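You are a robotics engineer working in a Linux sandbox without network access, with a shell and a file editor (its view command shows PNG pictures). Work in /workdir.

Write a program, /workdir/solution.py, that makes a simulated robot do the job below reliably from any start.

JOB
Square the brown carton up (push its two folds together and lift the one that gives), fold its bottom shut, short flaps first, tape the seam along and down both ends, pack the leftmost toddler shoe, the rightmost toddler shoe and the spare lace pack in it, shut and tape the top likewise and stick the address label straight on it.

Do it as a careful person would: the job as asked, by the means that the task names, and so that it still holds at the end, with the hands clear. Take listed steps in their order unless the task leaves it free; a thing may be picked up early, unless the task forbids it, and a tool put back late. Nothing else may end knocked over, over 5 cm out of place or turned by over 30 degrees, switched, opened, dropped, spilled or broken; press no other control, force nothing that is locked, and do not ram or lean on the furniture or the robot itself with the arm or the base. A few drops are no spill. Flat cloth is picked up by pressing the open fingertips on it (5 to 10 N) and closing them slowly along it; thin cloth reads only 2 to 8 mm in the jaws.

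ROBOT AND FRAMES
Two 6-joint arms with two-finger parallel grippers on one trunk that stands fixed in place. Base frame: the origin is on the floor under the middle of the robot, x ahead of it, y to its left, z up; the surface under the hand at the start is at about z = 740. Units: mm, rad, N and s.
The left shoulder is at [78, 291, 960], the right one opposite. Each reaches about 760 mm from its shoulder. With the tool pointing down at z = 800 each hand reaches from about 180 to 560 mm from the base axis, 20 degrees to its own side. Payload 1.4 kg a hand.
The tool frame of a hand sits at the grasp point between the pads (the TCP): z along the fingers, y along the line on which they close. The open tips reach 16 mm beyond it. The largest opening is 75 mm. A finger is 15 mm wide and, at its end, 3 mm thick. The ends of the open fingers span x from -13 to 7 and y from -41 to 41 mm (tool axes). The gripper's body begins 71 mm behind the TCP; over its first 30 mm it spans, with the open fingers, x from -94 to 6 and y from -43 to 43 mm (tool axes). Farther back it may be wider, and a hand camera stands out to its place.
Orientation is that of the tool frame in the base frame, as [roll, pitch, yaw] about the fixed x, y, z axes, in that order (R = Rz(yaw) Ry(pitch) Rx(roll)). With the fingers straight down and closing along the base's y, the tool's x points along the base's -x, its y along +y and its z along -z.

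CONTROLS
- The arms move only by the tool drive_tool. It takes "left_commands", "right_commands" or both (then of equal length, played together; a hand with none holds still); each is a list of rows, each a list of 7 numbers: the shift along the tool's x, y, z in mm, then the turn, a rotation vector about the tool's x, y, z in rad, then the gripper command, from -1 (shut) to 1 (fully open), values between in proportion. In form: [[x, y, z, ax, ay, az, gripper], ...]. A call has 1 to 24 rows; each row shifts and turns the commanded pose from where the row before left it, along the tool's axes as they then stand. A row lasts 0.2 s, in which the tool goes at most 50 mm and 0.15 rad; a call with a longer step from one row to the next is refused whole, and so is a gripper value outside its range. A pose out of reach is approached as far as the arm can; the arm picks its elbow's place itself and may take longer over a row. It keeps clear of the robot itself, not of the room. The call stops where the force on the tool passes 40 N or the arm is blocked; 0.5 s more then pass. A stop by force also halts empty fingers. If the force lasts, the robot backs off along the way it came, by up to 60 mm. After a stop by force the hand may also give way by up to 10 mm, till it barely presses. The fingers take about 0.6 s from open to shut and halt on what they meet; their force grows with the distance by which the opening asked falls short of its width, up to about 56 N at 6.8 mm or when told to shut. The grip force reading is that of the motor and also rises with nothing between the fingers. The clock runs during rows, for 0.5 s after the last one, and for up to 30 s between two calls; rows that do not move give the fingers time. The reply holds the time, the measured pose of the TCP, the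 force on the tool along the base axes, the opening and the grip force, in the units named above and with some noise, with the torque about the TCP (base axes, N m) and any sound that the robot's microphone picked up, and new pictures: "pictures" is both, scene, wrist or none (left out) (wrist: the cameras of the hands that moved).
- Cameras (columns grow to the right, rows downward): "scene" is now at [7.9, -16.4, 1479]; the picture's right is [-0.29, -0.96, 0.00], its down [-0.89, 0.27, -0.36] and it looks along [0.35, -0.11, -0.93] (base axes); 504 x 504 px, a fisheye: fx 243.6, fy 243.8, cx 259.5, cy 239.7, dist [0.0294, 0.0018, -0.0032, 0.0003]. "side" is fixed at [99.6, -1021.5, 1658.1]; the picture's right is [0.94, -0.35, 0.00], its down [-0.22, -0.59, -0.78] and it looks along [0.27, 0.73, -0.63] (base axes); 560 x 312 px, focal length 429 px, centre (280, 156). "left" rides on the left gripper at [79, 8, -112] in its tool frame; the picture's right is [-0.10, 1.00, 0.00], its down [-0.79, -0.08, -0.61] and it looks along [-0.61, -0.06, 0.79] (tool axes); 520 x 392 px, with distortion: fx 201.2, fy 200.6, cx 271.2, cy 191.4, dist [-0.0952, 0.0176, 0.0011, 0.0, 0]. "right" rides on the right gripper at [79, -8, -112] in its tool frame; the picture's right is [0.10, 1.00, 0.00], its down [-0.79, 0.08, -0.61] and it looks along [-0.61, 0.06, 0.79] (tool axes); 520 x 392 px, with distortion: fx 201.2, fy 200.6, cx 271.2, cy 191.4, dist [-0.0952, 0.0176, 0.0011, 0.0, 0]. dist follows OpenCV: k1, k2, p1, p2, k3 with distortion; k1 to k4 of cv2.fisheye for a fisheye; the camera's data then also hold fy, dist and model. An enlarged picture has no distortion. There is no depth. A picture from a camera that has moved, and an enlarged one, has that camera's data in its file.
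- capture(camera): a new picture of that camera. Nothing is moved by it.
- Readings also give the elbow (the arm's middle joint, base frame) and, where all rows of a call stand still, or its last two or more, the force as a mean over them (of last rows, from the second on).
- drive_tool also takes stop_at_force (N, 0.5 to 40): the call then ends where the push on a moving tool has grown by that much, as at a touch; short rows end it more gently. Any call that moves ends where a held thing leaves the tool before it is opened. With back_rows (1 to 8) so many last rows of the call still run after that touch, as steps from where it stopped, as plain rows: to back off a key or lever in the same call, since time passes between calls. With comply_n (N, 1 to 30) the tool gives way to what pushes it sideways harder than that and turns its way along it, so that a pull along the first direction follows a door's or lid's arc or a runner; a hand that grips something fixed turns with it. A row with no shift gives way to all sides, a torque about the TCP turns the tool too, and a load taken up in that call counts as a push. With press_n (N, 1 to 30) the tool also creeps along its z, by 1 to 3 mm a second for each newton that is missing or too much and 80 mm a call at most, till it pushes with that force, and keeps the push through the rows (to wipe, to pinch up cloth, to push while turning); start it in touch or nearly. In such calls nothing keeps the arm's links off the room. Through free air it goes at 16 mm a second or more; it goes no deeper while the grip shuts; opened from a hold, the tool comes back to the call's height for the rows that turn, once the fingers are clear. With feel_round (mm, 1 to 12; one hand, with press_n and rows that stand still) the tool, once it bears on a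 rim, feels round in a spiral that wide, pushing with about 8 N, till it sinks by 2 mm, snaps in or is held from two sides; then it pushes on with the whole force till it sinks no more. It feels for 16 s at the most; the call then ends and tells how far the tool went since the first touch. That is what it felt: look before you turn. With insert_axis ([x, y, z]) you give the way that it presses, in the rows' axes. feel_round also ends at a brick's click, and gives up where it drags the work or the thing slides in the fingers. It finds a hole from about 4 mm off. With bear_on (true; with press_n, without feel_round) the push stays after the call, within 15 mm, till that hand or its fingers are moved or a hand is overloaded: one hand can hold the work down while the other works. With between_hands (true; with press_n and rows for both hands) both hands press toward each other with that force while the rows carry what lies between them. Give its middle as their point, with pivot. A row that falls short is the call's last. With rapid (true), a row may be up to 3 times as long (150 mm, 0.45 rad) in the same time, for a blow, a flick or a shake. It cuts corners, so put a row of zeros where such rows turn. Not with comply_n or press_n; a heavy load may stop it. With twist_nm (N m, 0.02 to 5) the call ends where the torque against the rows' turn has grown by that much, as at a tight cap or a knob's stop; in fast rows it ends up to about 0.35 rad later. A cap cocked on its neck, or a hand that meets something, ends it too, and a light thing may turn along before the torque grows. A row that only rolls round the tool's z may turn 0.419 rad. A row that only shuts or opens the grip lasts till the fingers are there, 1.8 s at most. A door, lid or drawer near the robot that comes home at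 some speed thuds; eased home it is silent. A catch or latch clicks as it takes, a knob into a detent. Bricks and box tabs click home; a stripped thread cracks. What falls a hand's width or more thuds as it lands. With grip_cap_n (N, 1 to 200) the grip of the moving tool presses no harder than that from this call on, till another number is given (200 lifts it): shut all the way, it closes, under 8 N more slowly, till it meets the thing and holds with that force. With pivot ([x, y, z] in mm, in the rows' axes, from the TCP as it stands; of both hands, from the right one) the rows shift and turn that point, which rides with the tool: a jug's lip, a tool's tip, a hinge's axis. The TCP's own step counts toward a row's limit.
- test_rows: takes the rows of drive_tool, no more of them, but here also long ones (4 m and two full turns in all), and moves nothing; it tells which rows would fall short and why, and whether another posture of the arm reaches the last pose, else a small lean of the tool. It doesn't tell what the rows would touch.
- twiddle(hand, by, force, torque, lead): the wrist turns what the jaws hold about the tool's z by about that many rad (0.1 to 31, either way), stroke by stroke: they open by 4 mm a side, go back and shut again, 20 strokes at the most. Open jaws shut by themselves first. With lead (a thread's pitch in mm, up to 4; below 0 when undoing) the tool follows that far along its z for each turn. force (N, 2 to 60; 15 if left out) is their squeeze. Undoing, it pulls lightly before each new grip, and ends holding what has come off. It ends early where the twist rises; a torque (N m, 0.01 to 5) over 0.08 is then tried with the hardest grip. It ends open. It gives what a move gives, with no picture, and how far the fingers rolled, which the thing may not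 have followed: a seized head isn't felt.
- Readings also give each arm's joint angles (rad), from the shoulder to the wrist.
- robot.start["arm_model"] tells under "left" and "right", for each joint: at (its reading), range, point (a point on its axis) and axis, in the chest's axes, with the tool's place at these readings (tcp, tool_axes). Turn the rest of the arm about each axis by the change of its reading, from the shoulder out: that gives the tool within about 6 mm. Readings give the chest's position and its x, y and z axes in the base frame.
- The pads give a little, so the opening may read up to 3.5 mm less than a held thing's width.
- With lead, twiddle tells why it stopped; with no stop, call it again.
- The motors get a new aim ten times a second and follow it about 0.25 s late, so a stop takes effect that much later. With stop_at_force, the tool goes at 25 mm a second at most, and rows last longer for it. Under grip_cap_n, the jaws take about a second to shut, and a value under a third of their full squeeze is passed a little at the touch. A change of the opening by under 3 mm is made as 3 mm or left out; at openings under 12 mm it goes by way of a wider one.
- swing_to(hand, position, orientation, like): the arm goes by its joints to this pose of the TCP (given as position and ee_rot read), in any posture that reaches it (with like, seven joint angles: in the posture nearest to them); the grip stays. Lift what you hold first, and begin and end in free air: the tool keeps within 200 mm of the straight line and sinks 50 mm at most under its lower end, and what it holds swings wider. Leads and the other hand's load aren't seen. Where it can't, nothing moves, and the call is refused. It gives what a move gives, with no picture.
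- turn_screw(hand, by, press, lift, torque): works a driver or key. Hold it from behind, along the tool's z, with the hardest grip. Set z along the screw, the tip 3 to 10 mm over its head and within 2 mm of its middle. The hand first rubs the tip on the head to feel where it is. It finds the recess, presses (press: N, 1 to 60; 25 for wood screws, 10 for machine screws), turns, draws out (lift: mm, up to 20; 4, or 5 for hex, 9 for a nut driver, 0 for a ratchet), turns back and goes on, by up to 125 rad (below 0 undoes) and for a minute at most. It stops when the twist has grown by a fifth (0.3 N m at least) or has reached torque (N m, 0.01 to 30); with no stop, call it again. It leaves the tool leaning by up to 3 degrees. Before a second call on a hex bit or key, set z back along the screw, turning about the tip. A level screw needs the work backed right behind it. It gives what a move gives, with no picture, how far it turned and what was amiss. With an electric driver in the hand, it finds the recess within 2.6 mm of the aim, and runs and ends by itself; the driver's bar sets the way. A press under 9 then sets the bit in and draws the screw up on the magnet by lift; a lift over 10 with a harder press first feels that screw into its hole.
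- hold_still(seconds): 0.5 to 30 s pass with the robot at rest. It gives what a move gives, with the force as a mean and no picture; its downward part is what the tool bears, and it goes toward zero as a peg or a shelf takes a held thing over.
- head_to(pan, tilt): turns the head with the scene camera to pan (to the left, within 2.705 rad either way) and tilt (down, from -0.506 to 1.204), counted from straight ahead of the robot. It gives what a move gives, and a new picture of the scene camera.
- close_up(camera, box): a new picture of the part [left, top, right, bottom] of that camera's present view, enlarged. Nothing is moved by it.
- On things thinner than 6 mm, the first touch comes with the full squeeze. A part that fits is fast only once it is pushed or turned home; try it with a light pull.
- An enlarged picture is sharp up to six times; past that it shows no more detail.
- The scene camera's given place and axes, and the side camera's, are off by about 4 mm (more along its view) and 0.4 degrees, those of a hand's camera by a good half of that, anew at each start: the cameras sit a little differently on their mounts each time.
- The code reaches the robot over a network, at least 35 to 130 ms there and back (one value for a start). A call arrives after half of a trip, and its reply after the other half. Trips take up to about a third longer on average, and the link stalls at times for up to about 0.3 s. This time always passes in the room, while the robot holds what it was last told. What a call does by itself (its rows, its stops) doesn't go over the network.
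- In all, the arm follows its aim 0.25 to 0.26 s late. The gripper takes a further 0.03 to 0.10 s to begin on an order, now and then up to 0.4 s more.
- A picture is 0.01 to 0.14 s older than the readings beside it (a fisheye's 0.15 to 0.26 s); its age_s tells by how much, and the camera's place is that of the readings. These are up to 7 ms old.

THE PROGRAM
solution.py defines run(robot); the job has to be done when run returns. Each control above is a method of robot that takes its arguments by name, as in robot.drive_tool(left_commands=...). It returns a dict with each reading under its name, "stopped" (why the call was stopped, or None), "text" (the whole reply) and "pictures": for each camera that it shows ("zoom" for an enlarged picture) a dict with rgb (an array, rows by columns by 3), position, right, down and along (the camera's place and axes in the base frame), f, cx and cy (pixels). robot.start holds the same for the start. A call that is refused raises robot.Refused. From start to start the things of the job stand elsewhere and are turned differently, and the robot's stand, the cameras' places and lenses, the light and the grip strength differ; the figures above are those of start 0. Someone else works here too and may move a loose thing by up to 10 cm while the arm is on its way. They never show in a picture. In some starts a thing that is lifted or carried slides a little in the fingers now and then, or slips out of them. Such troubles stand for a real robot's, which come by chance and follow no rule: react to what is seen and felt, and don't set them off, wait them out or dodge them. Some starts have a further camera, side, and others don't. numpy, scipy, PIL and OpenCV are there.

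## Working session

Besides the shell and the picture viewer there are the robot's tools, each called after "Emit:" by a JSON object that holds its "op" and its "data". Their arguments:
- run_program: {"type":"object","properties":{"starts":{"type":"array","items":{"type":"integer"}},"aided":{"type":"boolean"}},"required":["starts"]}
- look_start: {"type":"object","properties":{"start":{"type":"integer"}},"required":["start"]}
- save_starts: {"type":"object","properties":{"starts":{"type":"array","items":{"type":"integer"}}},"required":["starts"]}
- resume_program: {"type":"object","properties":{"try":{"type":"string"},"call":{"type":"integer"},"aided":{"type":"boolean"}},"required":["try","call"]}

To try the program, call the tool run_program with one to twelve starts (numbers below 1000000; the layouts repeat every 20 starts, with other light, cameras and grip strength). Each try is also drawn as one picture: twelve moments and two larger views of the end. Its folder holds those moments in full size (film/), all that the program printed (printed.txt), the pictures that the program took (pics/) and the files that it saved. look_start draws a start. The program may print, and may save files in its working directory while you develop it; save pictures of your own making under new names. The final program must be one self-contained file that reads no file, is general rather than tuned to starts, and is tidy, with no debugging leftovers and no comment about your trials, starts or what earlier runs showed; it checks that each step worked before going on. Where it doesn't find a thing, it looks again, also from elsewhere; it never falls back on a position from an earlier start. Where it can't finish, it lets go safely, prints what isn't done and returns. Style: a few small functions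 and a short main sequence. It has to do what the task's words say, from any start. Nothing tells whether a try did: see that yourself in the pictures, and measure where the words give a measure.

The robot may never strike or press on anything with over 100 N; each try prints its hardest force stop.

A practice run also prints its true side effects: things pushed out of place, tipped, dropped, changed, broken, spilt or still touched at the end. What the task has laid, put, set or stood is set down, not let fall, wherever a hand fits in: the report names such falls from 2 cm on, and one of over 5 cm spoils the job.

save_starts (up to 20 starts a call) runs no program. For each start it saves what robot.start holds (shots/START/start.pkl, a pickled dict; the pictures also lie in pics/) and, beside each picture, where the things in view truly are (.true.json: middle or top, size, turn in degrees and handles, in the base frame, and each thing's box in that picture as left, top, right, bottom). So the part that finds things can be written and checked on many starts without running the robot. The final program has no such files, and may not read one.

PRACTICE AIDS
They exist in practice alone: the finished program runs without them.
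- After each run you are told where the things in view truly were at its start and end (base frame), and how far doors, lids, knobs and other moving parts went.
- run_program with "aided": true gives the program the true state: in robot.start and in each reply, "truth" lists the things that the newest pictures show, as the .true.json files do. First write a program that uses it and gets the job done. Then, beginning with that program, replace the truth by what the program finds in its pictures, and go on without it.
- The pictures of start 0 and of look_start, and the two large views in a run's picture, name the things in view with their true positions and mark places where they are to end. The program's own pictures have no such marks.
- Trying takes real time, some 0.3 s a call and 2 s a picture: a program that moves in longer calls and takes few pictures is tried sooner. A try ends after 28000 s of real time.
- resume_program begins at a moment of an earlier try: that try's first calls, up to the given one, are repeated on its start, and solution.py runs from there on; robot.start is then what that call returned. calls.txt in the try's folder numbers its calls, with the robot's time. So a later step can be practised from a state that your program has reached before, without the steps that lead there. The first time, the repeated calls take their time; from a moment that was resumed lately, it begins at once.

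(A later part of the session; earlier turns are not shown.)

```bash
cd /workdir; cat sol/b_see.py
```

```text
# ---------------------------------------------------------------- shapes
# A shape is a list of convex parts, each given by its points.

ON_SIDE, ON_FLAPS, ON_END, ON_BOTTOM = TABLE + vec(88, 136, 124, 54.5)      # heights of the middle of the carton
TOP = 54.5


def block(x0, x1, y0, y1, z0, z1):
    return grid([x0, x1], [y0, y1], [z0, z1])


def drum(x, y, radius, *heights):
    return np.array([vec(x, y, z) + radius * heading(deg) for z in heights for deg in range(0, 360, 20)])


def on_flap(side, deg, out, along=0, off=0):
    """A point on an upper flap that is folded in by deg, and the flap's outward normal."""
    short = abs(side[0])
    hinge = side * (120 if short else 85) + Z * (46.6 if short else 51)
    normal = side * cos(deg) + Z * sin(deg)
    return hinge + (Z * cos(deg) - side * sin(deg)) * out + vec(-side[1], side[0], 0) * along + normal * off, normal


def carton_shape(height, shear, flaps):
    """The walls, and the left, right, back and front flaps. The x axis runs along the seam, toward the right hand."""
    parts = []
    for side, deg in zip((-X, X, Y, -Y), flaps):
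        along = vec(122 * side[1], 87 * side[0], 0)
        hinge, tip = on_flap(side, 0, 0, 0, 3.5)[0], on_flap(side, deg, 86, 0, 3)[0]
        foot = hinge * [1, 1, 0] - Z * (TOP if height in (ON_END, ON_BOTTOM) else hinge[2] + 86)
        parts += [hinge + grid([-1, 0, 1], [0, 0.5, 1]) @ [along, end - hinge] for end in (foot, tip)]
    parts = np.array(parts) @ np.array([X, heading(90 - shear), Z])
    return parts @ spin(X, -90 * (height == ON_SIDE)) @ spin(Y, 90 * (height == ON_END))


# ---------------------------------------------------------------- pictures

MOUNTING = vec(4, 4, 8, 0.007, 0.007, 0.007)       # about how far off a camera sits, in mm and rad


def above(values, limit, blur):
    """1 well above a limit, -1 well below it."""
    return np.clip((values - limit) / blur, -1, 1)


class Picture:
    """Colours are logarithms, counted from the table's, so that shadows and colour casts drop out."""

    def __init__(self, data):
        self.told = vec(*data["position"]), Rotation.from_matrix(np.c_[data["right"], data["down"], data["along"]])
        self.focus, self.centre = vec(data["f"], data.get("fy", data["f"])), vec(data["cx"], data["cy"]) - 0.5
        self.fisheye, self.dist = data.get("model") == "fisheye", data.get("dist", np.zeros(4))
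        self.logs = 100 * np.log(cv2.GaussianBlur(data["rgb"].astype("float32"), (0, 0), 1) + 1.5)
        self.hidden = np.zeros(self.logs.shape[:2], bool)
        self.remount(np.zeros(6))

    def remount(self, error):
        eye, turn = self.told
        self.eye, self.axes = eye + turn.apply(error[:3]), (turn * Rotation.from_rotvec(error[3:])).as_matrix()

    def ride(self, hand, q, flaws, error):
        """Move a hand's camera from where the joint readings q put it to where it is on an arm with flaws."""
        (read, axes), (tcp, turn) = forward(hand, q)[:2], forward(hand, q, flaws)[:2]
        self.remount(error)
        self.eye, self.axes = tcp + turn @ axes.T @ (self.eye - read), turn @ axes.T @ self.axes

    def hits(self, sights, heights):
        """Where rays, given in the camera's axes, come down to these heights."""
        rays = sights @ self.axes.T
        return self.eye + rays * (heights - self.eye[2]) / rays[:, 2:]

    def table_colour(self, area):
        logs = self.sample(self.logs, area).reshape(-1, 3)
        logs = logs[logs[:, 1] > np.percentile(logs[logs[:, 1] > 0, 1], 80) - 70]
        warm = logs[:, 0] - logs[:, 2]
        level = np.percentile(warm, 25)
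        for _ in range(5):
            level = warm[abs(warm - level) < 4].mean()
        return logs[abs(warm - level) < 4].mean(0)

    def balance(self, table):
        red, green, blue = cv2.split(self.logs - table)
        self.warm, self.red, self.yellow, self.light = red - blue, red - green, green - blue, green

    def pixels(self, points):
        seen = (points - self.eye) @ self.axes
        off = np.linalg.norm(seen[..., :2], axis=-1, keepdims=True) + 1e-9
        r = np.arctan2(off, seen[..., 2:])
        r = r if self.fisheye else np.tan(r.clip(0, 1.3))
        return seen[..., :2] / off * r * (1 + self.dist[0] * r**2 + self.dist[1] * r**4) * self.focus + self.centre

    def sample(self, layer, points):
        return cv2.remap(layer.astype("float32"), self.pixels(points).astype("float32"), None, cv2.INTER_LINEAR)

    def cover(self, shape):
        mask = np.zeros(self.hidden.shape, "uint8")
        for part in shape:
            cv2.fillConvexPoly(mask, cv2.convexHull((self.pixels(part) * 16).astype("int32")), 1, shift=4)
        return mask

    def judge(self, looks):
        """How much each pixel speaks for a thing; what the robot may hide doesn't speak against it."""
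        evidence = looks(self)
        return np.where(self.hidden, evidence.clip(0), evidence).astype("float32")

    def fit(self, looks, shape, start, steps, trust=0):
        """Vary a shape's numbers till it covers what looks like the thing; tell them, and how well it does.
        A step away from the start has to gain more than `trust` pixels."""
        evidence, free = self.judge(looks), np.zeros(len(start))

        def loss(free):
            return trust * free @ free - np.vdot(evidence, self.cover(shape(*start + free * steps)))
        for size in (1, -0.5, 0.2):
            simplex = np.r_[[free], free + size * np.eye(len(free))]
            free = minimize(loss, free, method="Nelder-Mead", options={"initial_simplex": simplex, "xatol": 0.03, "fatol": 50}).x
        mask = self.cover(shape(*start + free * steps))
        inside, rim = evidence[mask > 0], evidence[cv2.dilate(mask, np.ones((21, 21))) > mask]
        return start + free * steps, inside.clip(0).sum() / (abs(inside).sum() + rim.clip(0).sum() + 0.1 * mask.sum() + 1)


def like_carton(p):
    return np.minimum.reduce([above(p.warm, 32, 8), above(p.red, 13, 4), -above(p.warm, 92, 10).clip(0) + 1])


def like_shoe(p):
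    busy = cv2.blur(np.minimum(abs(cv2.Laplacian(p.light, -1, ksize=3)), 20), (15, 15))
    return np.minimum.reduce([above(p.warm, 6, 3), -above(cv2.blur(p.warm, (15, 15)), 36, 6), above(busy, 5, 1)])


def like_pack(p):
    return np.minimum(-above(p.red, -22, 6), above(p.yellow, -15, 5))


def like_label(p):
    return np.minimum(above(p.light - cv2.erode(p.light, np.ones((61, 61))), 110, 20), -above(abs(p.warm - 8), 16, 4))


def like_paper(p):
    return -above(p.warm, 32, 8)


def like_red(p):
    return above(p.red - p.yellow, 35, 15)


def like_tape(p):
    return np.minimum(above(p.yellow, 47, 8), above(p.red, 30, 6))


# A thing's frame is on the table under its middle, with x along it.
Kind = namedtuple("Kind", "name looks shape period")
FOLD = 205                                   # from the flat carton's middle to either fold
FLAT = Kind("flat carton", like_carton, [block(-FOLD, FOLD, -136, 136, 2, 11)], 180)
SHOE = Kind("shoe", like_shoe, [np.r_[drum(-50, 0, 21, 3, 20), drum(22, 0, 27, 3, 20), drum(52, 0, 19, 8, 25),
                                      drum(-55, 0, 13, 56), drum(-5, 0, 12, 60)]], 180)
PACK = Kind("lace pack", like_pack, [block(-37.5, 37.5, -22.5, 22.5, 0, 28)], 180)
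LABEL = Kind("label", like_label, [block(-57, 57, -38, 38, 75, 75)], 180)
STUCK = Kind("stuck label", like_paper, [block(-57, 57, -38, 38, 2 * TOP, 2 * TOP)], 180)
GUN = Kind("tape gun", like_red, [drum(35, 10, 37, 56), block(-153, -25, -28.5, -6.5, 14, 44)], 360)
FEEDER = block(-33, 87, -59, 59, 0, 75)
WHOLE_GUN = [drum(35, 10, 53, -25, 25), GUN.shape[1] - 29 * Z, block(80, 153, -60, -42, -25, 25)]

CELL = 4
MAP = grid(range(-160, 900, CELL), range(-800, 560, CELL), [TABLE]).reshape(265, 340, 3)


def cells(points):
    return ((points - MAP[0, 0])[..., 1::-1] / CELL).round().astype("int32")


def search(picture, kind, allowed):
    """The place on the table where a thing stands out best from what is round it."""
    height = np.concatenate(kind.shape)[:, 2].mean()
    plan, found = picture.sample(picture.judge(kind.looks), MAP + Z * height), []
    half = int(abs(np.concatenate(kind.shape)[:, :2]).max() * 1.2) // CELL + 6
    for deg in range(0, kind.period, 10):
        mask = np.zeros((2 * half + 1,) * 2, "float32")
        for part in kind.shape:
            cv2.fillConvexPoly(mask, cv2.convexHull(cells(part @ spin(Z, -deg) + MAP[half, half])), 1)
        rim = cv2.dilate(mask, np.ones((9, 9))) - cv2.dilate(mask, np.ones((3, 3)))
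        score = cv2.filter2D(plan, -1, mask / mask.sum() - 0.6 * rim / rim.sum()) - 9 * ~allowed
        found.append((score.max(), *MAP.reshape(-1, 3)[score.argmax(), :2], deg))
    return max(found)


def locate(picture, kind, near, within, count=1):
    """The frames of up to so many things of a kind."""
    allowed, found = np.linalg.norm((MAP - near)[..., :2], axis=2) < within, []
    for _ in range(count):
        score, x, y, deg = search(picture, kind, allowed)
        usual = -100 if kind is FLAT else bearing(vec(x, y, 0) - SHOULDER["left"])
        (x, y, deg), match = picture.fit(kind.looks, lambda x, y, deg: [Frame(x, y, TABLE, deg).at(p) for p in kind.shape],
                                         vec(x, y, usual + wrap(deg - usual, kind.period)), vec(10, 10, 6))
        thing = Frame(x, y, TABLE, deg)
        shown = min(np.average(picture.judge(kind.looks) > 0, weights=picture.cover([thing.at(p)]) + 1e-9) for p in kind.shape)
        seen(kind.name, picture, thing, score, match * (shown > 0.33))
        if score * match > 0.38 and shown > 0.33:
            found.append(thing)
            allowed &= np.linalg.norm(found[-1].local(MAP)[..., :2] / [110, 45], axis=2) > 1
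    return found


def fit_carton(picture, guess, flaps, turns=(0,)):
    """A frame for the carton, with its shear, its flaps' angles and how well it matches."""
    height = guess.origin[2]

    def shape(x, y, deg, shear=0, *angles):
        return Frame(x, y, height, deg).at(carton_shape(height, shear, angles or flaps))
    rough = [picture.fit(like_carton, shape, vec(*guess.origin[:2], guess.deg + turn), vec(30, 30, 12)) for turn in turns]
    start = vec(*max(rough, key=lambda fit: fit[1])[0], 0, *flaps)
    fit, match = picture.fit(like_carton, shape, start, vec(6, 6, 3, 5, 12, 12, 12, 12), trust=25)
    box = Frame(*fit[:2], height, wrap(fit[2] + 60, 180) - 60)
    box.shear, box.flaps, box.match = fit[3], fit[4:], match
    seen("carton", picture, box, 1, match)
    return box


def mounting_error(picture):
    """How the head's camera truly sits, from the edges of the plate that the arms stand on."""
    front, side, top = PLATE_CORNER
    points = np.r_[grid([-75, front], range(-410, 411, 20), [top]), grid(range(-65, 156, 6), [-side, side], [top])]
    points = points[picture.sample(picture.hidden, points[None])[0] == 0]
    outward, offsets = np.where(abs(points[:, 1:2]) == side, Y, X), np.arange(-22, 22, 0.5)
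    profiles = picture.sample(np.exp(picture.logs / 100), points[:, None] + outward[:, None] * offsets[:, None])
    contrast = np.linalg.norm(cv2.GaussianBlur(np.gradient(profiles, axis=1), (21, 1), 4), axis=2)
    sights = (points + outward * offsets[contrast.argmax(1), None] - picture.eye) @ picture.axes

    def misfit(error):
        picture.remount(error * MOUNTING)
        return np.r_[((picture.hits(sights, top) - points) * outward).sum(1), 1.5 * error]
    return least_squares(misfit, np.zeros(6), loss="soft_l1").x * MOUNTING


def flat_edges(picture, flat, within):
    """Points of the flat carton's rim, their outward ways, and the rays in which a picture shows them."""
    rim = np.r_[grid([-FOLD, FOLD], range(-120, 121, 15), [10]), grid(range(-190, 191, 20), [-136, 136], [11])]
    points, outward = flat.at(rim), np.trunc(rim / [FOLD, 136, 99]) @ flat.turn.T
    points[((picture.eye - points) * outward).sum(1) > 0, 2] = TABLE + 3
    offsets, step = np.arange(-within, within), np.repeat([[1, -1]], 9, axis=1) / 18
    profiles = picture.sample(picture.judge(like_carton) * ~picture.hidden, points[:, None] + outward[:, None] * offsets[:, None])
    contrast = cv2.filter2D(profiles, -1, step)
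    sights = (points + outward * (offsets[contrast.argmax(1), None] - 0.5) - picture.eye) @ picture.axes
    return [values[contrast.max(1) > 0.75] for values in (points, outward, sights)]


def arm_flaws(hand, flat, views):
    """An arm's flaws and its camera's mounting error, from (picture, readings) of the flat carton,
    and the part of its rim that fits them."""
    likely, free = vec(1, 1, 0.7, 3, 3, 3, 10, 10, 10, 2.5, 2.5, *MOUNTING * 0.55), np.zeros(17)

    def misfit(free):
        gaps = []
        for (picture, q), (points, outward, sights) in zip(views, edges):
            picture.ride(hand, q, *np.split(free * likely, [11]))
            gaps += [*((picture.hits(sights, points[:, 2:]) - points) * outward).sum(1)]
        return np.r_[np.arcsinh(np.array(gaps) / 1.5), 2 * free]
    for within in (75, 35, 20):
        edges = [flat_edges(picture, flat, within) for picture, _ in views]
        free = least_squares(misfit, free, ftol=1e-4).x
    return *np.split(free * likely, [11]), np.mean(abs(misfit(free)) < 1.7)


class Eyes:
    def __init__(self, arms):
        self.arms = arms
        self.turn_head(0)
        self.table = self.head.table_colour(MAP[105:205, 90:240])
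        self.errors = {"scene": mounting_error(self.head), "left": np.zeros(6), "right": np.zeros(6)}
        self.turn_head(-0.25)
        self.tables = {hand: [] for hand in SIDE}
        self.leaflet = self.clear = self.box = self.flaps = None
        self.places = {}        # where the things of each kind were last seen

    def turn_head(self, pan):
        self.head = Picture(self.arms.call("head_to", pan=pan, tilt=1.15)["pictures"]["scene"])
        self.head.hidden = self.head.cover(self.robot_shape()[1:]) > 0

    def robot_shape(self):
        parts, girth = [block(-75, 170, -435, 435, 810, 860)], drum(0, 0, 50, -35, 35)
        for arm in (self.arms.left, self.arms.right):
            joints = forward(arm.hand, arm.angles, arm.flaws)[2]
            chain = [joints[0] - 70 * Z, *joints[1:5], arm.place(-25 * Z), arm.place(HAND_CORNERS[0]), joints[4]]
            parts += [np.r_[one + girth, other + girth] for one, other in zip(chain, chain[1:])]
        return parts

    def look(self, point, half):
        u, v = self.head.pixels(point).clip(half, len(self.head.logs) - half).astype(int).tolist()
        reply = self.arms.call("close_up", camera="scene", box=[u - half, v - half, u + half, v + half])
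        picture = Picture(reply["pictures"]["zoom"])
        picture.remount(self.errors["scene"])
        picture.balance(self.table)
        picture.hidden = picture.cover(self.robot_shape()) > 0
        return picture

    def find(self, kind, near, within, count=1):
        """Things of a kind, as the head sees them."""
        return locate(self.look(near, int(min(45 + within / 5, 125))), kind, near, within, count)

    def peek(self, hand, near):
        picture = Picture(self.arms.call("capture", camera=hand)["pictures"][hand])
        picture.ride(hand, self.arms[hand].angles, self.arms[hand].flaws, self.errors[hand])
        self.tables[hand].append(picture.table_colour(near * [1, 1, 0] + patch(-150, 300, -300, 300, TABLE)[None]))
        picture.balance(np.median(self.tables[hand], axis=0))
        picture.hidden = picture.light < -90
        return picture

    def carton_from(self, hand):
        """The carton's frame as a hand that is close to it sees it."""
        box, picture = self.box, self.peek(hand, self.box.origin)
        shape = carton_shape(box.origin[2], box.shear, box.flaps)
        by, match = picture.fit(like_carton, lambda *by: box.moved(*by).at(shape), NIL, vec(6, 6, 6), trust=25)
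        seen("near", picture, by, 1, match)
        if match < 0.66 or np.linalg.norm(by) > 35:
            raise Trouble("the carton isn't where it was")
        return box.moved(*by)

    def survey(self):
        """Map where the leaflet stands."""
        picture = self.look(vec(580, -330, TABLE), 120)
        paper = (abs(picture.warm - 13) < 9) & (picture.light > 0) & ~picture.hidden
        self.leaflet = cv2.blur(picture.sample(paper, MAP), (9, 9)) > 0.42
        self.chart()

    def chart(self):
        """Map how far each place of the table is from the leaflet and the things."""
        taken = self.leaflet.astype("uint8")
        for kind, shape in ((SHOE, SHOE.shape), (PACK, PACK.shape), (LABEL, [FEEDER]), (GUN, WHOLE_GUN)):
            for part in (thing.at(part) for thing in self.places[kind.name] for part in shape):
                cv2.fillConvexPoly(taken, cv2.convexHull(cells(part)), 1)
        self.clear = CELL * (cv2.distanceTransform(1 - taken, cv2.DIST_L2, 5) - cv2.distanceTransform(taken, cv2.DIST_L2, 5))

    def room(self, points):
        columns, rows = cells(points).T
        return self.clear[rows, columns].min()

    def carton(self, flaps=None):
        """The squared carton's frame."""
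        self.flaps = flaps or self.flaps
        for half, turns in ((95, [0]), (130, [-35, 0, 35])):
            box = fit_carton(self.look(self.box.origin + 30 * Z, half), self.box, self.flaps, turns)
            if box.match > 0.66:
                self.box = box
                return box
        raise Trouble("the carton isn't as it should be")

    def roller(self):
        """Where the roller of the gun in the right hand is."""
        arm = self.arms.right

        def place(points, along, across, deg):
            return arm.tcp + (in_hand(points + vec(along, 0, across)) @ spin(Y, deg)) @ arm.turn.T
        picture = self.look(arm.place(in_hand(NIL)), 80)
        picture.hidden &= picture.warm < 12
        slip, match = picture.fit(lambda p: np.maximum(like_red(p), like_tape(p)), lambda *e: [place(p, *e) for p in WHOLE_GUN],
                                  NIL, vec(6, 6, 3), trust=40)
        seen("roller", picture, place(ROLLER, *slip), 1, match)
        if match < 0.45:
            raise Trouble("the tape gun isn't in the hand as it should be")
        return place(ROLLER, *slip)

    def tape_on(self, points):
        """The part of these points of the carton that has tape on it."""
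        picture = self.look(self.box.at(points).mean(0), 65)
        tape = picture.sample(like_tape(picture), self.box.at(points)[None]) > 0
        print("   tape", "".join(".#"[int(t)] for t in tape[0, ::2]) if 0 < tape.mean() < 1 else tape.mean())
        return tape.mean()


def seen(*what):
    pass
```

```bash
cd /workdir; cat sol/c_flat.py sol/h_run.py dev/full.py dev/harness.py dev/stub.py
```

```text
# ---------------------------------------------------------------- the flat carton

UPRIGHT = tool(-Z, -Y)
FLAT_AREA = patch(-FOLD, FOLD, -136, 136)
FOLD_HANDS = patch(-FOLD - 92, -FOLD, 0, 80), patch(FOLD, FOLD + 34, -15, 40)      # the room that they need
VIEWS = {       # places of a hand's camera, and the side of the hand that it is on
    "left": [(240, 50, 1000, -120), (330, 150, 1000, 150), (420, 150, 1000, 90), (420, -50, 1000, 30),
             (240, -150, 1060, 0), (330, 150, 1000, 30), (240, -50, 1000, 120)],
    "right": [(500, -250, 1000, 60), (240, -350, 1060, 30), (240, -350, 1000, 120), (240, -50, 1000, 150),
              (240, -50, 1060, -30), (240, -350, 1060, -60), (420, -350, 1000, -90)]}


def at_rest(hand, swing=0):
    out = heading(swing)
    return Goal(SHOULDER[hand] + (175 + abs(swing)) * out + 70 * Z, tool(slant(out, 10), -out))


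REST = {"left": at_rest("left"), "right": at_rest("right", -65)}


def rest_hands(arms):
    """Both hands up, and out of the head's view."""
    rest = {hand: goal for hand, goal in REST.items() if np.linalg.norm(arms[hand].place() - goal.point) > 30}
    low = {hand: Z * (930 - arms[hand].place()[2]) for hand in rest if arms[hand].place()[2] < 920}
    if low:
        arms.shift(30, **low)
    if rest:
        arms.travel(rest)
    arms.regain()


def look_for(arms, eyes, kind, count=1):
    """Things of a kind: seen by the head, or else by a hand's camera from several sides."""
    hand = "right" if kind is GUN else "left"
    middle, within = (vec(280, -480, TABLE), 380) if kind is GUN else (vec(450, -20, TABLE), 500)
    found = eyes.find(kind, middle, within, count)
    for swing in (-65, -30, 0, -90) if kind is GUN else (-30, 30, 0):
        if len(found) == count:
            break
        arms.travel({hand: at_rest(hand, swing)})
        found = eyes.find(kind, middle, within, count)
        if len(found) < count:
            found = locate(eyes.peek(hand, arms[hand].tcp * [1, 1, 0] + vec(*100 * heading(swing)[:2], TABLE)), kind, middle, within, count)
    if len(found) < count:
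        raise Trouble(f"the {kind.name} can't be found")
    eyes.places[kind.name] = sorted(found, key=lambda thing: -thing.origin[1])
    return eyes.places[kind.name][0]


def look_round(arms, eyes):
    rest_hands(arms)
    for kind, count in ((SHOE, 2), (PACK, 1), (LABEL, 1), (GUN, 1)):
        look_for(arms, eyes, kind, count)
    eyes.survey()


def calibrate(arms, eyes, hand):
    """Learn where a hand truly is by its readings, from its views of the flat carton."""
    rest_hands(arms)
    arm, flat, views = arms[hand], look_for(arms, eyes, FLAT), []
    for *eye, side in VIEWS[hand]:
        turn = tool(vec(360, -170, TABLE) - eye, heading(side)) @ spin(Y, 22)
        arms.move({hand: Goal(vec(*eye), turn, 75, NIL, HAND_CORNERS[0])}, speed=45, wait=2)
        views.append((eyes.peek(hand, flat.origin), arm.angles))
    arms.move({hand: REST[hand]}, speed=45)
    flaws, error, fitting = arm_flaws(hand, flat, views)
    print("  ", hand, *flaws.round(1), "%.2f" % fitting)
    if fitting < 0.5 or flat.apart(look_for(arms, eyes, FLAT)) > 8:
        raise Trouble(f"the views of the {hand} hand don't agree")
    arm.flaws, eyes.errors[hand] = flaws, error


def squaring_spot(eyes, flat):
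    """Where the flat carton, square to the robot, and the hands at its folds have room."""
    def cost(spot):
        rooms = (*[eyes.room(spot.at(area)) for area in (FLAT_AREA, *FOLD_HANDS)], spot.origin[0] - 302,
                 min(eyes.room(flat.toward(spot, part).at(FLAT_AREA)) for part in np.linspace(0.15, 1, 7)))
        return flat.apart(spot) + sum(max(0, 20 - room)**2 for room in rooms) / 2
    return min((Frame(x, y, TABLE, -90) for x, y in grid(range(316, 401, 8), range(-330, -60, 8))), key=cost)


def slide_flat(arms, flat, end):
    """Press a fingertip of each hand on the flat carton, far apart, and take it along."""
    places = patch(-FOLD + 25, FOLD - 25, -110, 110, 10)
    places = places[np.minimum(flat.at(places), end.at(places))[:, 0] > 280]
    across = flat.toward(end, 0.5).at(places)[:, 1]

    def tips(part, up, press=0, drag=0):
        step = {}
        for hand, k in SIDE.items():
            point = places[np.argmax(k * across)] + up * Z
            way = flat.toward(end, part + 0.1).at(point) - flat.toward(end, part - 0.1).at(point)
            push = drag * way / (np.linalg.norm(way) + 1) - Z * press
            step[hand] = Goal(flat.toward(end, part).at(point), tool(slant(X, 4), -X), 0, push)
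        return step
    arms.travel(tips(0, 90))
    arms.settle(tips(0, 15))
    arms.move(tips(0, 0), tips(0, 0, 5), speed=6, wait=1)
    arms.move(*[tips(part, 0, 5, 3.5) for part in np.linspace(0.2, 1, 5)], speed=10, wait=2)
    arms.move(tips(1, 0), tips(1, 30), speed=10)


def lay_out(arms, eyes):
    """Bring the flat carton to where there is room to square it up."""
    spot = None
    for _ in range(7):
        rest_hands(arms)
        flat = look_for(arms, eyes, FLAT)
        spot = spot or squaring_spot(eyes, flat)
        if flat.apart(spot) < 20 and flat.at(FLAT_AREA)[:, 0].min() > 170:
            return flat
        slide_flat(arms, flat, flat.toward(spot, 1 / np.ceil(flat.apart(spot) / 130)))
    raise Trouble("the flat carton doesn't come free")


def fold_stop(flat, point, lean, push=NIL):
    """The left fingertip as a stop at the left fold."""
    return flat.goal(point, tool(slant(X, lean), -Y), 0, push, 16 * Z)


def clamp_folds(arms, flat):
    """Set a fingertip on the table beside each fold, and push the carton against the left one."""
    def tips(up, press, gap=25, push=0):
        return {"left": fold_stop(flat, vec(-FOLD - 15, 0, up), 37, push * X - press * Z),
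                "right": flat.goal(vec(FOLD - 2 + gap, 0, up + 16), UPRIGHT, 0, -push * X - press * Z * 0.7, NIL)}
    arms.travel(tips(100, 0))
    arms.settle(tips(15, 0))
    arms.move(tips(0, 0), tips(0, 3.5), speed=5, wait=1)
    arms.move(tips(0, 3.5, -29), tips(0, 3.5, -23, 9), speed=5, wait=2)
    if abs(span(arms) - 2 * FOLD + 3) > 20:
        raise Trouble("the fingertips aren't at the folds")
    return flat.moved(-23, 0, 0)


def span(arms):
    return np.linalg.norm(arms.left.place(16 * Z) - arms.right.place(16 * Z))


def square_up(arms, eyes):
    """Push the folds together, lift the right one over its dead point and bend the creases well past square."""
    flat = clamp_folds(arms, lay_out(arms, eyes))
    stop, start, width = flat.local(arms.left.place(16 * Z)), flat.local(arms.right.tcp), span(arms)

    def corner(deg, slid):
        return start + vec(170 * (cos(deg) - 1) + slid - 5, 0, 170 * sin(deg) - 2)

    def hold(deg, slid, push):
        return fold_stop(flat, stop + (vec(slid, 0, 6) if slid else 0), np.clip(deg - 60, 37, 52), push * X - Z * (0 if slid else 2))

    def lift(deg, slid, push, jaw=0):
        below = 14 + 0.3 * np.clip(deg - 25, 0, 30)
        point = corner(deg, slid) + vec(1 + 0.28 * below + jaw / 2, 0, 16 - below)
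        return {"left": hold(deg, slid, push),
                "right": flat.goal(point, UPRIGHT, jaw, -push * unit(corner(deg, 0) - stop - 13 * Z), NIL)}

    def fork(deg, push, slid=70, out=0, drag=0):
        turn = tool(slant(X, deg / 2 - 90), -Y)
        depth = 25 * cos(deg / 2) / sin(deg / 2) - 16 - out
        return {"right": flat.goal(corner(deg, slid) + turn[:, 2] * depth, turn, 50, turn[:, 2] * push - X * drag, NIL)}
    for most in (16.5, 18.5, 20.5):
        arms.move(lift(8, 0, 12), lift(8, 0, most), speed=6, wait=7)
        arms.move(lift(15, 0, 12), lift(25, 0, 8), lift(40, 0, 5), speed=6)
        print("   span", most, span(arms) - width)
        if span(arms) < width - 10:
            break
    if not 10 < width - span(arms) < 42:
        raise Trouble("the carton doesn't open")
    arms.move(*[lift(deg, 0, push) for deg, push in ((60, 3), (80, 2))], speed=8)
    arms.move(lift(80, 1, 1), lift(80, 70, 1), lift(90, 70, 1, 25), lift(100, 70, 1, 50), speed=10, wait=1)
    leaning = tool(slant(X, -40), -Y)
    arms.move({"right": flat.goal(corner(100, 70) + vec(6, 0, 6), leaning, 50, NIL, vec(0, 25, 16))}, speed=8, wait=1)
    arms.move(*[{**fork(deg, 2), "left": hold(deg, 70, 2)} for deg in (100, 113)], speed=8, wait=1)
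    arms.shift(12, left=flat.turn @ vec(-130, 0, 200))
    slid = 70 - np.clip(-258 - flat.origin[1], 0, 80)
    arms.move(fork(125, 3), fork(135, 3), fork(143, 3), speed=8, wait=10)
    arms.move(fork(136, 2, slid, drag=min(2, (70 - slid) / 10)), speed=8, wait=2)
    arms.move(*[fork(deg, 0, slid, out) for deg, out in ((130, 0), (115, 0), (100, 5), (90, 15), (90, 60))], speed=8)
    rest_hands(arms)
    eyes.box = flat.moved(slid - 85, 0, ON_SIDE - TABLE)
    if abs(eyes.carton(OPEN).shear) > 20:
        raise Trouble("the carton doesn't stay square")


# ---------------------------------------------------------------- the job

STEPS = [
    ("find the things", look_round),
    ("calibrate the left arm", calibrate, "left"),
    ("calibrate the right arm", calibrate, "right"),
    ("square the carton up", square_up),
    ("stand it bottom up", stand_up),
    ("fold the left bottom flap", fold_left_flap),
    ("fold the right bottom flap", fold_right_flap),
    ("fold the back bottom flap", roll_flap, Y),
    ("fold the front bottom flap", roll_flap, -Y),
    ("tape the bottom", tape),
    ("turn the carton on its end", turn_on_end),
    ("turn it on its bottom", turn_on_bottom),
    ("pack the leftmost shoe", pack, SHOE, 45, 36),
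    ("pack the rightmost shoe", pack, SHOE, 45, -36),
    ("pack the lace pack", pack, PACK, 72, 0, 42),
    ("fold the left top flap", fold_left_flap),
    ("fold the right top flap", fold_right_flap),
    ("fold the back top flap", roll_flap, Y, True),
    ("fold the front top flap", roll_flap, -Y),
    ("tape the top", tape),
    ("stick the label on", stick_label),
    ("smooth the label down", smooth_label),
]
from harness import *
import time
from t_carton import loadpic
NAMES={'shoe':('toddler shoe',90),'lace pack':('spare lace pack',0),'label':('address label',90),'tape gun':('red tape gun',0)}
def true_box(truth,z):
    T={t['name']:t for t in truth or []}; C={}; A=[]; B=[]
    g=lambda n:T.get('brown carton'+n)
    ax=[vec(*g(' %s wall'%n)['axis']) for n in('right','back','left') if g(' %s wall'%n)]
    ax=unit(np.mean(ax,0)) if ax else -X if z==ON_SIDE else Z*np.sign(z-830)
    for n,L,k,h in(('front',A,1,51),('right',B,1,46.6),('back',A,-1,51),('left',B,-1,46.6)):
        w=g('' if n=='front' else ' %s wall'%n)
        for e,sg in(('bottom',1),('top',-1)):
            f=g(' %s %s flap'%(n,e))
            if f: L.append(-k*sg*vec(*f['axis'])); C[n]=vec(*f['pivot'])-sg*h*ax
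        if w:
            C[n]=vec(*w['centre'])
            if 'pivot' in w and not L: L.append(k*unit(C[n]-w['pivot']))
    if not C or not(A or B): return None
    a=unit(C['right']-C['left']) if 'left' in C and 'right' in C else unit(np.mean(A,0)) if A else np.cross(np.mean(B,0),ax)
    b=unit(C['back']-C['front']) if 'back' in C and 'front' in C else unit(np.mean(B,0)) if B else np.cross(ax,a)
    c=np.mean([C[n]-o for n,o in(('right',121*a),('left',-121*a),('back',86*b),('front',-86*b)) if n in C],0)
    now={''.join(w[0] for w in n.split()[2:4]):t['now'] for n,t in sorted(T.items()) if 'now' in t and 'flap' in n}
    return dict(c=c,a=a,b=b,ax=ax,now=now)
def box_text(t): return '(%.0f,%.0f,%.0f,%.0f) th%.0f '%(*t['c'],wrap(bearing(t['a'])+60,180)-60,np.degrees(np.arccos(t['a']@t['b'])))+' '.join('%s%.0f'%kv for kv in t['now'].items() if abs(kv[1])>3.5)
class Dev2(Dev):
    def __init__(s,robot):
        s.tap=Tap(robot); s.arms=Arms(s.tap); s.v={}; S.seen=s.seen; S.spy=s.spy; s.said=None
        if robot.start['time']==0: s.eyes=Eyes(s.arms); return
        s.eyes=Eyes.__new__(Eyes); s.eyes.arms=s.arms; s.eyes.tables={h:[Picture(loadpic('/workdir/runs/093_start23/pics/000_%s.png'%h)).table_colour(MAP[105:205, 90:240])]*7 for h in SIDE}
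        for f in sorted(glob.glob('/workdir/runs/*/ck_*.pkl'),key=os.path.getmtime)[::-1]:
            with open(f,'rb') as h:
                d=key(robot.start)-pickle.load(h)
                if -3<d[0]<9 and abs(d[1:]).max()<4:
                    s.tap.n,s.arms.left,s.arms.right,e,s.v=pickle.load(h); s.eyes.__dict__.update(e); print('resumed',f[14:]); return
        raise SystemExit('no checkpoint')
    def keep(s,tag,**more):
        r=s.tap.pic
        pickle.dump(dict(pic=next(iter(r['pictures'].values())),truth=r.get('truth'),arms={h:(s.arms[h].tcp,s.arms[h].turn,s.arms[h].opening) for h in SIDE},**more),open('d_%03d_%s.pkl'%(s.tap.n,tag.replace(' ','')),'wb'))
    def seen(s,name,p,F,score,match):
        T=s.tap.pic.get('truth') or []; q='' if score>.7 and match>(.8 if name=='carton' else .65) else ' q%.2f/%.2f'%(score,match); cam=next(iter(s.tap.pic['pictures']))[0]
        if name=='carton':
            t=true_box(T,F.origin[2]); s.keep('box',**(t or {}))
            if not t: print('   box?',show(F),F.flaps.round(),q); return
            e=-F.local(t['c'])[:2]; da=wrap(F.deg-bearing(t['a']),180); txt=box_text(t)+(' ERR %s %.0f'%(e.round(),da) if abs(e).max()>6 or abs(da)>2 else '')+q
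            if txt!=s.said: print('   box',txt)
            s.said=txt
        elif name=='near': s.keep('near'); print('   near',F.round(),'%.2f'%match)
        elif name=='roller':
            g=[t for t in T if t['name']=='red tape gun']; A=s.arms.right; G=A.turn@GUN_GRASP.T; r=F
            if g:
                c,h=vec(*g[0]['centre']),vec(*g[0]['handles'][0]); u=unit(h-c); v=unit(np.cross(G[:,2],u)); u0=unit(vec(-93.3,-17.4,0)); r=c+u*(ROLLER@u0)+v*(ROLLER@np.cross(Z,u0))
            s.keep('roller',p=r); print('   roller off %.0f err %.0f m%.2f'%((F-A.place(in_hand(ROLLER)))@G[:,2],(F-r)@G[:,2],match))
        else:
            s.keep(name,F=(*F.origin,F.deg)); n,o=NAMES.get(name,(None,0)); L=[t for t in T if t['name']==n]
            if not L: q and print('  ',cam,name,show(F),q); return
            t=min(L,key=lambda t:np.hypot(*F.local(vec(*t['centre']))[:2])); e=vec(*-F.local(vec(*t['centre']))[:2],wrap(F.deg-t['yaw']-o,180))
            if cam!='z' or q or abs(e).max()>10: print('  ',cam,name,'err',e.round(),q)
    def spy(s,tag):
        if tag in('left','right'): s.tap.capture(camera=tag); s.keep(tag); return
        s.eyes.look(s.eyes.box.origin+30*Z,75); T=s.tap.pic.get('truth'); t=true_box(T,s.eyes.box.origin[2]); s.keep('spy',**(t or {}))
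        if not t: return
        if tag=='packed':
            F=Frame(*t['c'],wrap(bearing(t['a'])+60,180)-60); print('    in box',[(*F.local(vec(*x['centre'])).round().astype(int).tolist(),x['tilt']) for x in T if x['name'] in('toddler shoe','spare lace pack')])
        elif tag=='turn': print('    > c',t['c'].round(),'phi %.0f'%np.degrees(np.arctan2(-t['a'][2],t['a']@heading(-50))),'b %.0f'%(57*t['b'][2]))
        elif tag=='label':
            F=Frame(*t['c'],wrap(bearing(t['a'])+60,180)-60); print('    label',[(*F.local(vec(*x['centre'])).round().astype(int).tolist(),round(wrap(x['yaw']+90-F.deg,180)),x['tilt'],x['foot_top_z']) for x in T if x['name']=='address label'])
        else: print('    >',box_text(t))
def go(robot,until=99,tries=1):
    d=go1(robot,until,tries); d.eyes.box and d.spy('end'); return d
def go1(robot,until=99,tries=1):
    d=Dev2(robot)
    for i in range(d.v.get('next',0),min(len(STEPS),until+1)):
        try: STEPS[i][1](d.arms,d.eyes,*STEPS[i][2:]) if tries==1 else attempt(d.arms,d.eyes,*STEPS[i][1:])
        except Trouble as t: print('TROUBLE',t); return d
        d.v['next']=i+1; d.mark('%d%s'%(i,STEPS[i][1].__name__))
    return d
"dev only: loads sol/*.py into one namespace, adds checkpoints and truth eyes"
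import sys,glob,pickle,json,os,types
sys.path.insert(0,'/workdir/dev'); sys.path.insert(0,'/workdir/tools')
import numpy as np
np.set_printoptions(precision=1,suppress=True,linewidth=200)
S=types.ModuleType('S'); sys.modules['S']=S
for f in sorted(glob.glob('/workdir/sol/*.py')): exec(compile(open(f).read(),f,'exec'),S.__dict__)
from S import *
import cv2
LAY=pickle.load(open('/workdir/looks/layouts.pkl','rb'))
def things(k):
    L=LAY[k]; fl=Frame(*L['flat'][0][:2],740,L['flat'][0][2]); R=[('shoe',s,(54,143,63)) for s in L['shoes']]+[('pack',L['pack'][0],(75,45,28))]
    R+=[('gun',L['gun'][0] if L['gun'] else (*fl.at(vec(365,177,0))[:2],fl.deg+180),(307,125,58))]
    l=L['label'][0]; R+=[('feeder',(*(vec(*l[:2],0)+27*heading(l[2]+90))[:2],l[2]),(120,118,75))]
    lf=[o for o in L['other'] if 'leaflet' in o[0]]
    if lf: R+=[('leaflet',lf[0][1],(420,193,265))]
    elif k in(0,2,4,5,7,8,11,17): R+=[('leaflet',(*fl.at(vec(0,429,0))[:2],fl.deg),(420,193,265))]
    return R
class Tap:
    "counts calls, keeps checkpoints"
    def __init__(s,robot): s.r=robot; s.start=robot.start; s.Refused=robot.Refused; s.n=0; s.last=robot.start; s.truth=robot.start.get('truth')
    def __getattr__(s,name):
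        def f(**k):
            r=getattr(s.r,name)(**k); s.n+=1
            if 'left_position' in r: s.last=r
            if 'truth' in r: s.truth=r['truth']
            if r.get('pictures'): s.pic=r
            if name=='drive_tool':
                x=[l for l in r['text'].split('\n') if l and not l.startswith(('time','left_','right_','chest','head pan','left joints','right joints'))]
                if x and x[0].replace(', rip','')!='heard: rip': print('   !',s.n,' '.join(x)[:150])
            return r
        return f
def slack(hand, goal):
    q = inverse(hand, goal.point - goal.turn @ goal.at, goal.turn)
    return min((q - LOW).min(), (HIGH - q).min())
def key(r): return np.r_[r['time'],r['left_position'],r['right_position']]
class Dev:
    def __init__(s,robot,Eyes=None):
        s.tap=Tap(robot); s.arms=Arms(s.tap); s.eyes=(Eyes or TruthEyes)(s.arms); s.v={}
        if robot.start['time']>0:
            for f in sorted(glob.glob('/workdir/runs/*/ck_*.pkl'),key=os.path.getmtime)[::-1]:
                with open(f,'rb') as h:
                    k=pickle.load(h); d=key(robot.start)-k
                    if -.1<d[0]<9 and abs(d[1:]).max()<3:
                        s.tap.n,s.arms.left,s.arms.right,e,s.v=pickle.load(h); s.eyes.__dict__.update(e); print('resumed',f[9:]); break
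            else: raise SystemExit('no checkpoint')
    def mark(s,name):
        with open(f'ck_{name}.pkl','wb') as h:
            pickle.dump(key(s.tap.last),h); pickle.dump((s.tap.n,s.arms.left,s.arms.right,{k:v for k,v in s.eyes.__dict__.items() if k not in('arms','r')},s.v),h)
        print('== %s: call %d t%d'%(name,s.tap.n,s.tap.last['time']))
    def show(s,tag=''):
        print('  ',tag,*['| %s miss%s w%.0f'%(h[0],s.arms[h].miss().round().astype(int),s.arms[h].opening) for h in SIDE])
    def zoom(s,cam,P,half):
        from cam import Cam
        try: c=Cam(s.tap.capture(camera=cam)['pictures'][cam])
        except s.tap.Refused: cam='scene'; c=Cam(s.tap.capture(camera=cam)['pictures'][cam])
        u,v=c.project(np.array(P,float)); H,W=c.rgb.shape[:2]; a=half;b=half*H/W
        u=np.clip(u,a,W-a);v=np.clip(v,b,H-b)
        return s.tap.close_up(camera=cam,box=[int(x) for x in(u-a,v-b,u+a,v+b)])
def show(F): return '(%.0f,%.0f,%.0f,%.0f)'%(*F.origin,F.deg)
class TruthEyes:
    def __init__(s,arms): s.arms=arms; s.k=None
    def layout(s,k):
        s.k=k; m=np.ones((300,400),'uint8')
        for n,p,sz in things(k):
            P=Frame(*p[:2],0,p[2]).at(np.array([(i*sz[0]/2,j*sz[1]/2,0) for i,j in((1,1),(1,-1),(-1,-1),(-1,1))]))
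            if n=='gun': P=Frame(*p[:2],0,p[2]).at(np.c_[[(-153,-30),(-153,-5),(-20,-5),(-10,45),(35,63),(80,45),(95,0),(135,-20),(153,-45),(150,-62),(90,-62),(-20,-32)],np.zeros(12)])
            cv2.fillPoly(m,[((P[:,1::-1]+[1000,200])/4).round().astype('int32')],0)
        s.map=4*(cv2.distanceTransform(m,cv2.DIST_L2,5)-cv2.distanceTransform(1-m,cv2.DIST_L2,5))
    def room(s,P): i=((P[...,:2]+[200,1000])/4).round().astype(int); return s.map[i[...,0],i[...,1]].min(-1)
    def zoom(s,P,half):
        u,v=np.clip(s.head.pixels(P),half,504-half)
        return s.arms.robot.close_up(camera='scene',box=[int(x) for x in(u-half,v-half,u+half,v+half)])
    def keep(s,tag,r,**more):
        pickle.dump(dict(pic=next(iter(r['pictures'].values())),truth=r['truth'],arms={h:(s.arms[h].tcp,s.arms[h].turn,s.arms[h].opening) for h in SIDE},**more),open('d_%03d_%s.pkl'%(s.arms.robot.n,tag),'wb'))
    def truth(s,P=None,half=90):
        s.r=s.zoom(P,half) if P is not None else s.arms.robot.capture(camera='scene')
        s.T=s.r['truth']; return {t['name']:t for t in s.T}
    def survey(s):
        s.head=Picture(s.arms.call('head_to',pan=-.3,tilt=1.1)['pictures']['scene']); f=s.flat()
        s.layout(int(np.argmin([f.apart(Frame(*L['flat'][0][:2],740,L['flat'][0][2])) for L in LAY])))
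        for P in((520,180),(520,-200),(300,-520)): s.keep('survey',s.zoom(vec(*P,740),100))
    def flat(s):
        T=s.truth(); T.update(s.truth(vec(350,-180,740),110)); w,k=[(T['brown carton %s wall'%n],k) for n,k in(('right',-120),('left',120),('back',-85)) if 'brown carton %s wall'%n in T][0]
        a=np.cross(Z,w['axis']); a*=-np.sign(a[1]); f=Frame(*(vec(*w['centre'])+k*a)[:2],740,bearing(a)); print('   flat',show(f)); s.keep('flat',s.r,frame=(*f.origin,f.deg)); return f
    def carton(s,guess=None):
        T=s.truth(guess.origin if guess else vec(330,-220,828),90); C={}; A=[]; B=[]
        g=lambda n:T.get('brown carton'+n)
        ax=[vec(*g(' %s wall'%n)['axis']) for n in('right','back','left') if g(' %s wall'%n)]
        ax=unit(np.mean(ax,0)) if ax else -X if guess is None else Z*np.sign(guess.origin[2]-830)
        for n,L,k,h in(('front',A,1,51),('right',B,1,46.6),('back',A,-1,51),('left',B,-1,46.6)):
            w=g('' if n=='front' else ' %s wall'%n)
            for e,sg in(('bottom',1),('top',-1)):
                f=g(' %s %s flap'%(n,e))
                if f: L.append(-k*sg*vec(*f['axis'])); C[n]=vec(*f['pivot'])-sg*h*ax
            if w:
                C[n]=vec(*w['centre'])
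                if 'pivot' in w and not L: L.append(k*unit(C[n]-w['pivot']))
        if not C: print('   box hidden'); return guess
        a=unit(C['right']-C['left']) if 'left' in C and 'right' in C else unit(np.mean(A,0)) if A else np.cross(ax,np.mean(B,0))
        b=unit(C['back']-C['front']) if 'back' in C and 'front' in C else unit(np.mean(B,0)) if B else np.cross(a,ax)
        c=np.mean([C[n]-o for n,o in(('right',120*a),('left',-120*a),('back',85*b),('front',-85*b)) if n in C],0); F=Frame(*c,wrap(bearing(a)+55,180)-55)
        s.now={''.join(w[0] for w in n.split()[2:]):t['now'] for n,t in sorted(T.items()) if 'now' in t and 'carton' in n}
        s.keep('box',s.r,c=c,a=a,b=b,ax=ax)
        print('   box',show(F),'th%.0f'%np.degrees(np.arccos(a@b)),' '.join('%s%.0f'%(k[:2],v) for k,v in s.now.items() if abs(v)>2.5 and k[1]!='w')); return F
    def roller(s):
        g=s.truth(s.arms.right.place(in_hand(vec(60,-10,20))),60).get('red tape gun'); c,h=vec(*g['centre']),vec(*g['handles'][0]); G=s.arms.right.turn@GUN_GRASP.T; u=unit(h-c); v=unit(np.cross(G[:,2],u)); u0=unit(vec(-93.3,-17.4,0))
        p=c+u*(ROLLER@u0)+v*(ROLLER@np.cross(Z,u0)); s.keep('roller',s.r,p=p)
        return p
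def truly(r):
    T={t['name']:t for t in r.arms.robot.capture(camera='scene').get('truth',[])}; g=T.get('red tape gun')
    if not g: return ''
    c,h=vec(*g['centre']),vec(*g['handles'][0]); A=r.arms.right; G=A.turn@GUN_GRASP.T; u=unit(h-c); v=unit(np.cross(G[:,2],u)); u0=unit(vec(-93.3,-17.4,0)); p=c+u*(ROLLER@u0)+v*(ROLLER@np.cross(Z,u0))
    e=np.degrees(np.cross(G@u0,u))@G
    return '| true %d %d %d dh %d %d %d rot %.1f %.1f'%(*r.box.local(p).round(),*((h-A.place(in_hand(vec(-93.3,-17.4,0))))@G).round(),e[1],e[2])
S.truly=lambda r:''
import sys; sys.path.insert(0,'/workdir/dev')
from full import *
def run(robot): go(robot)
```

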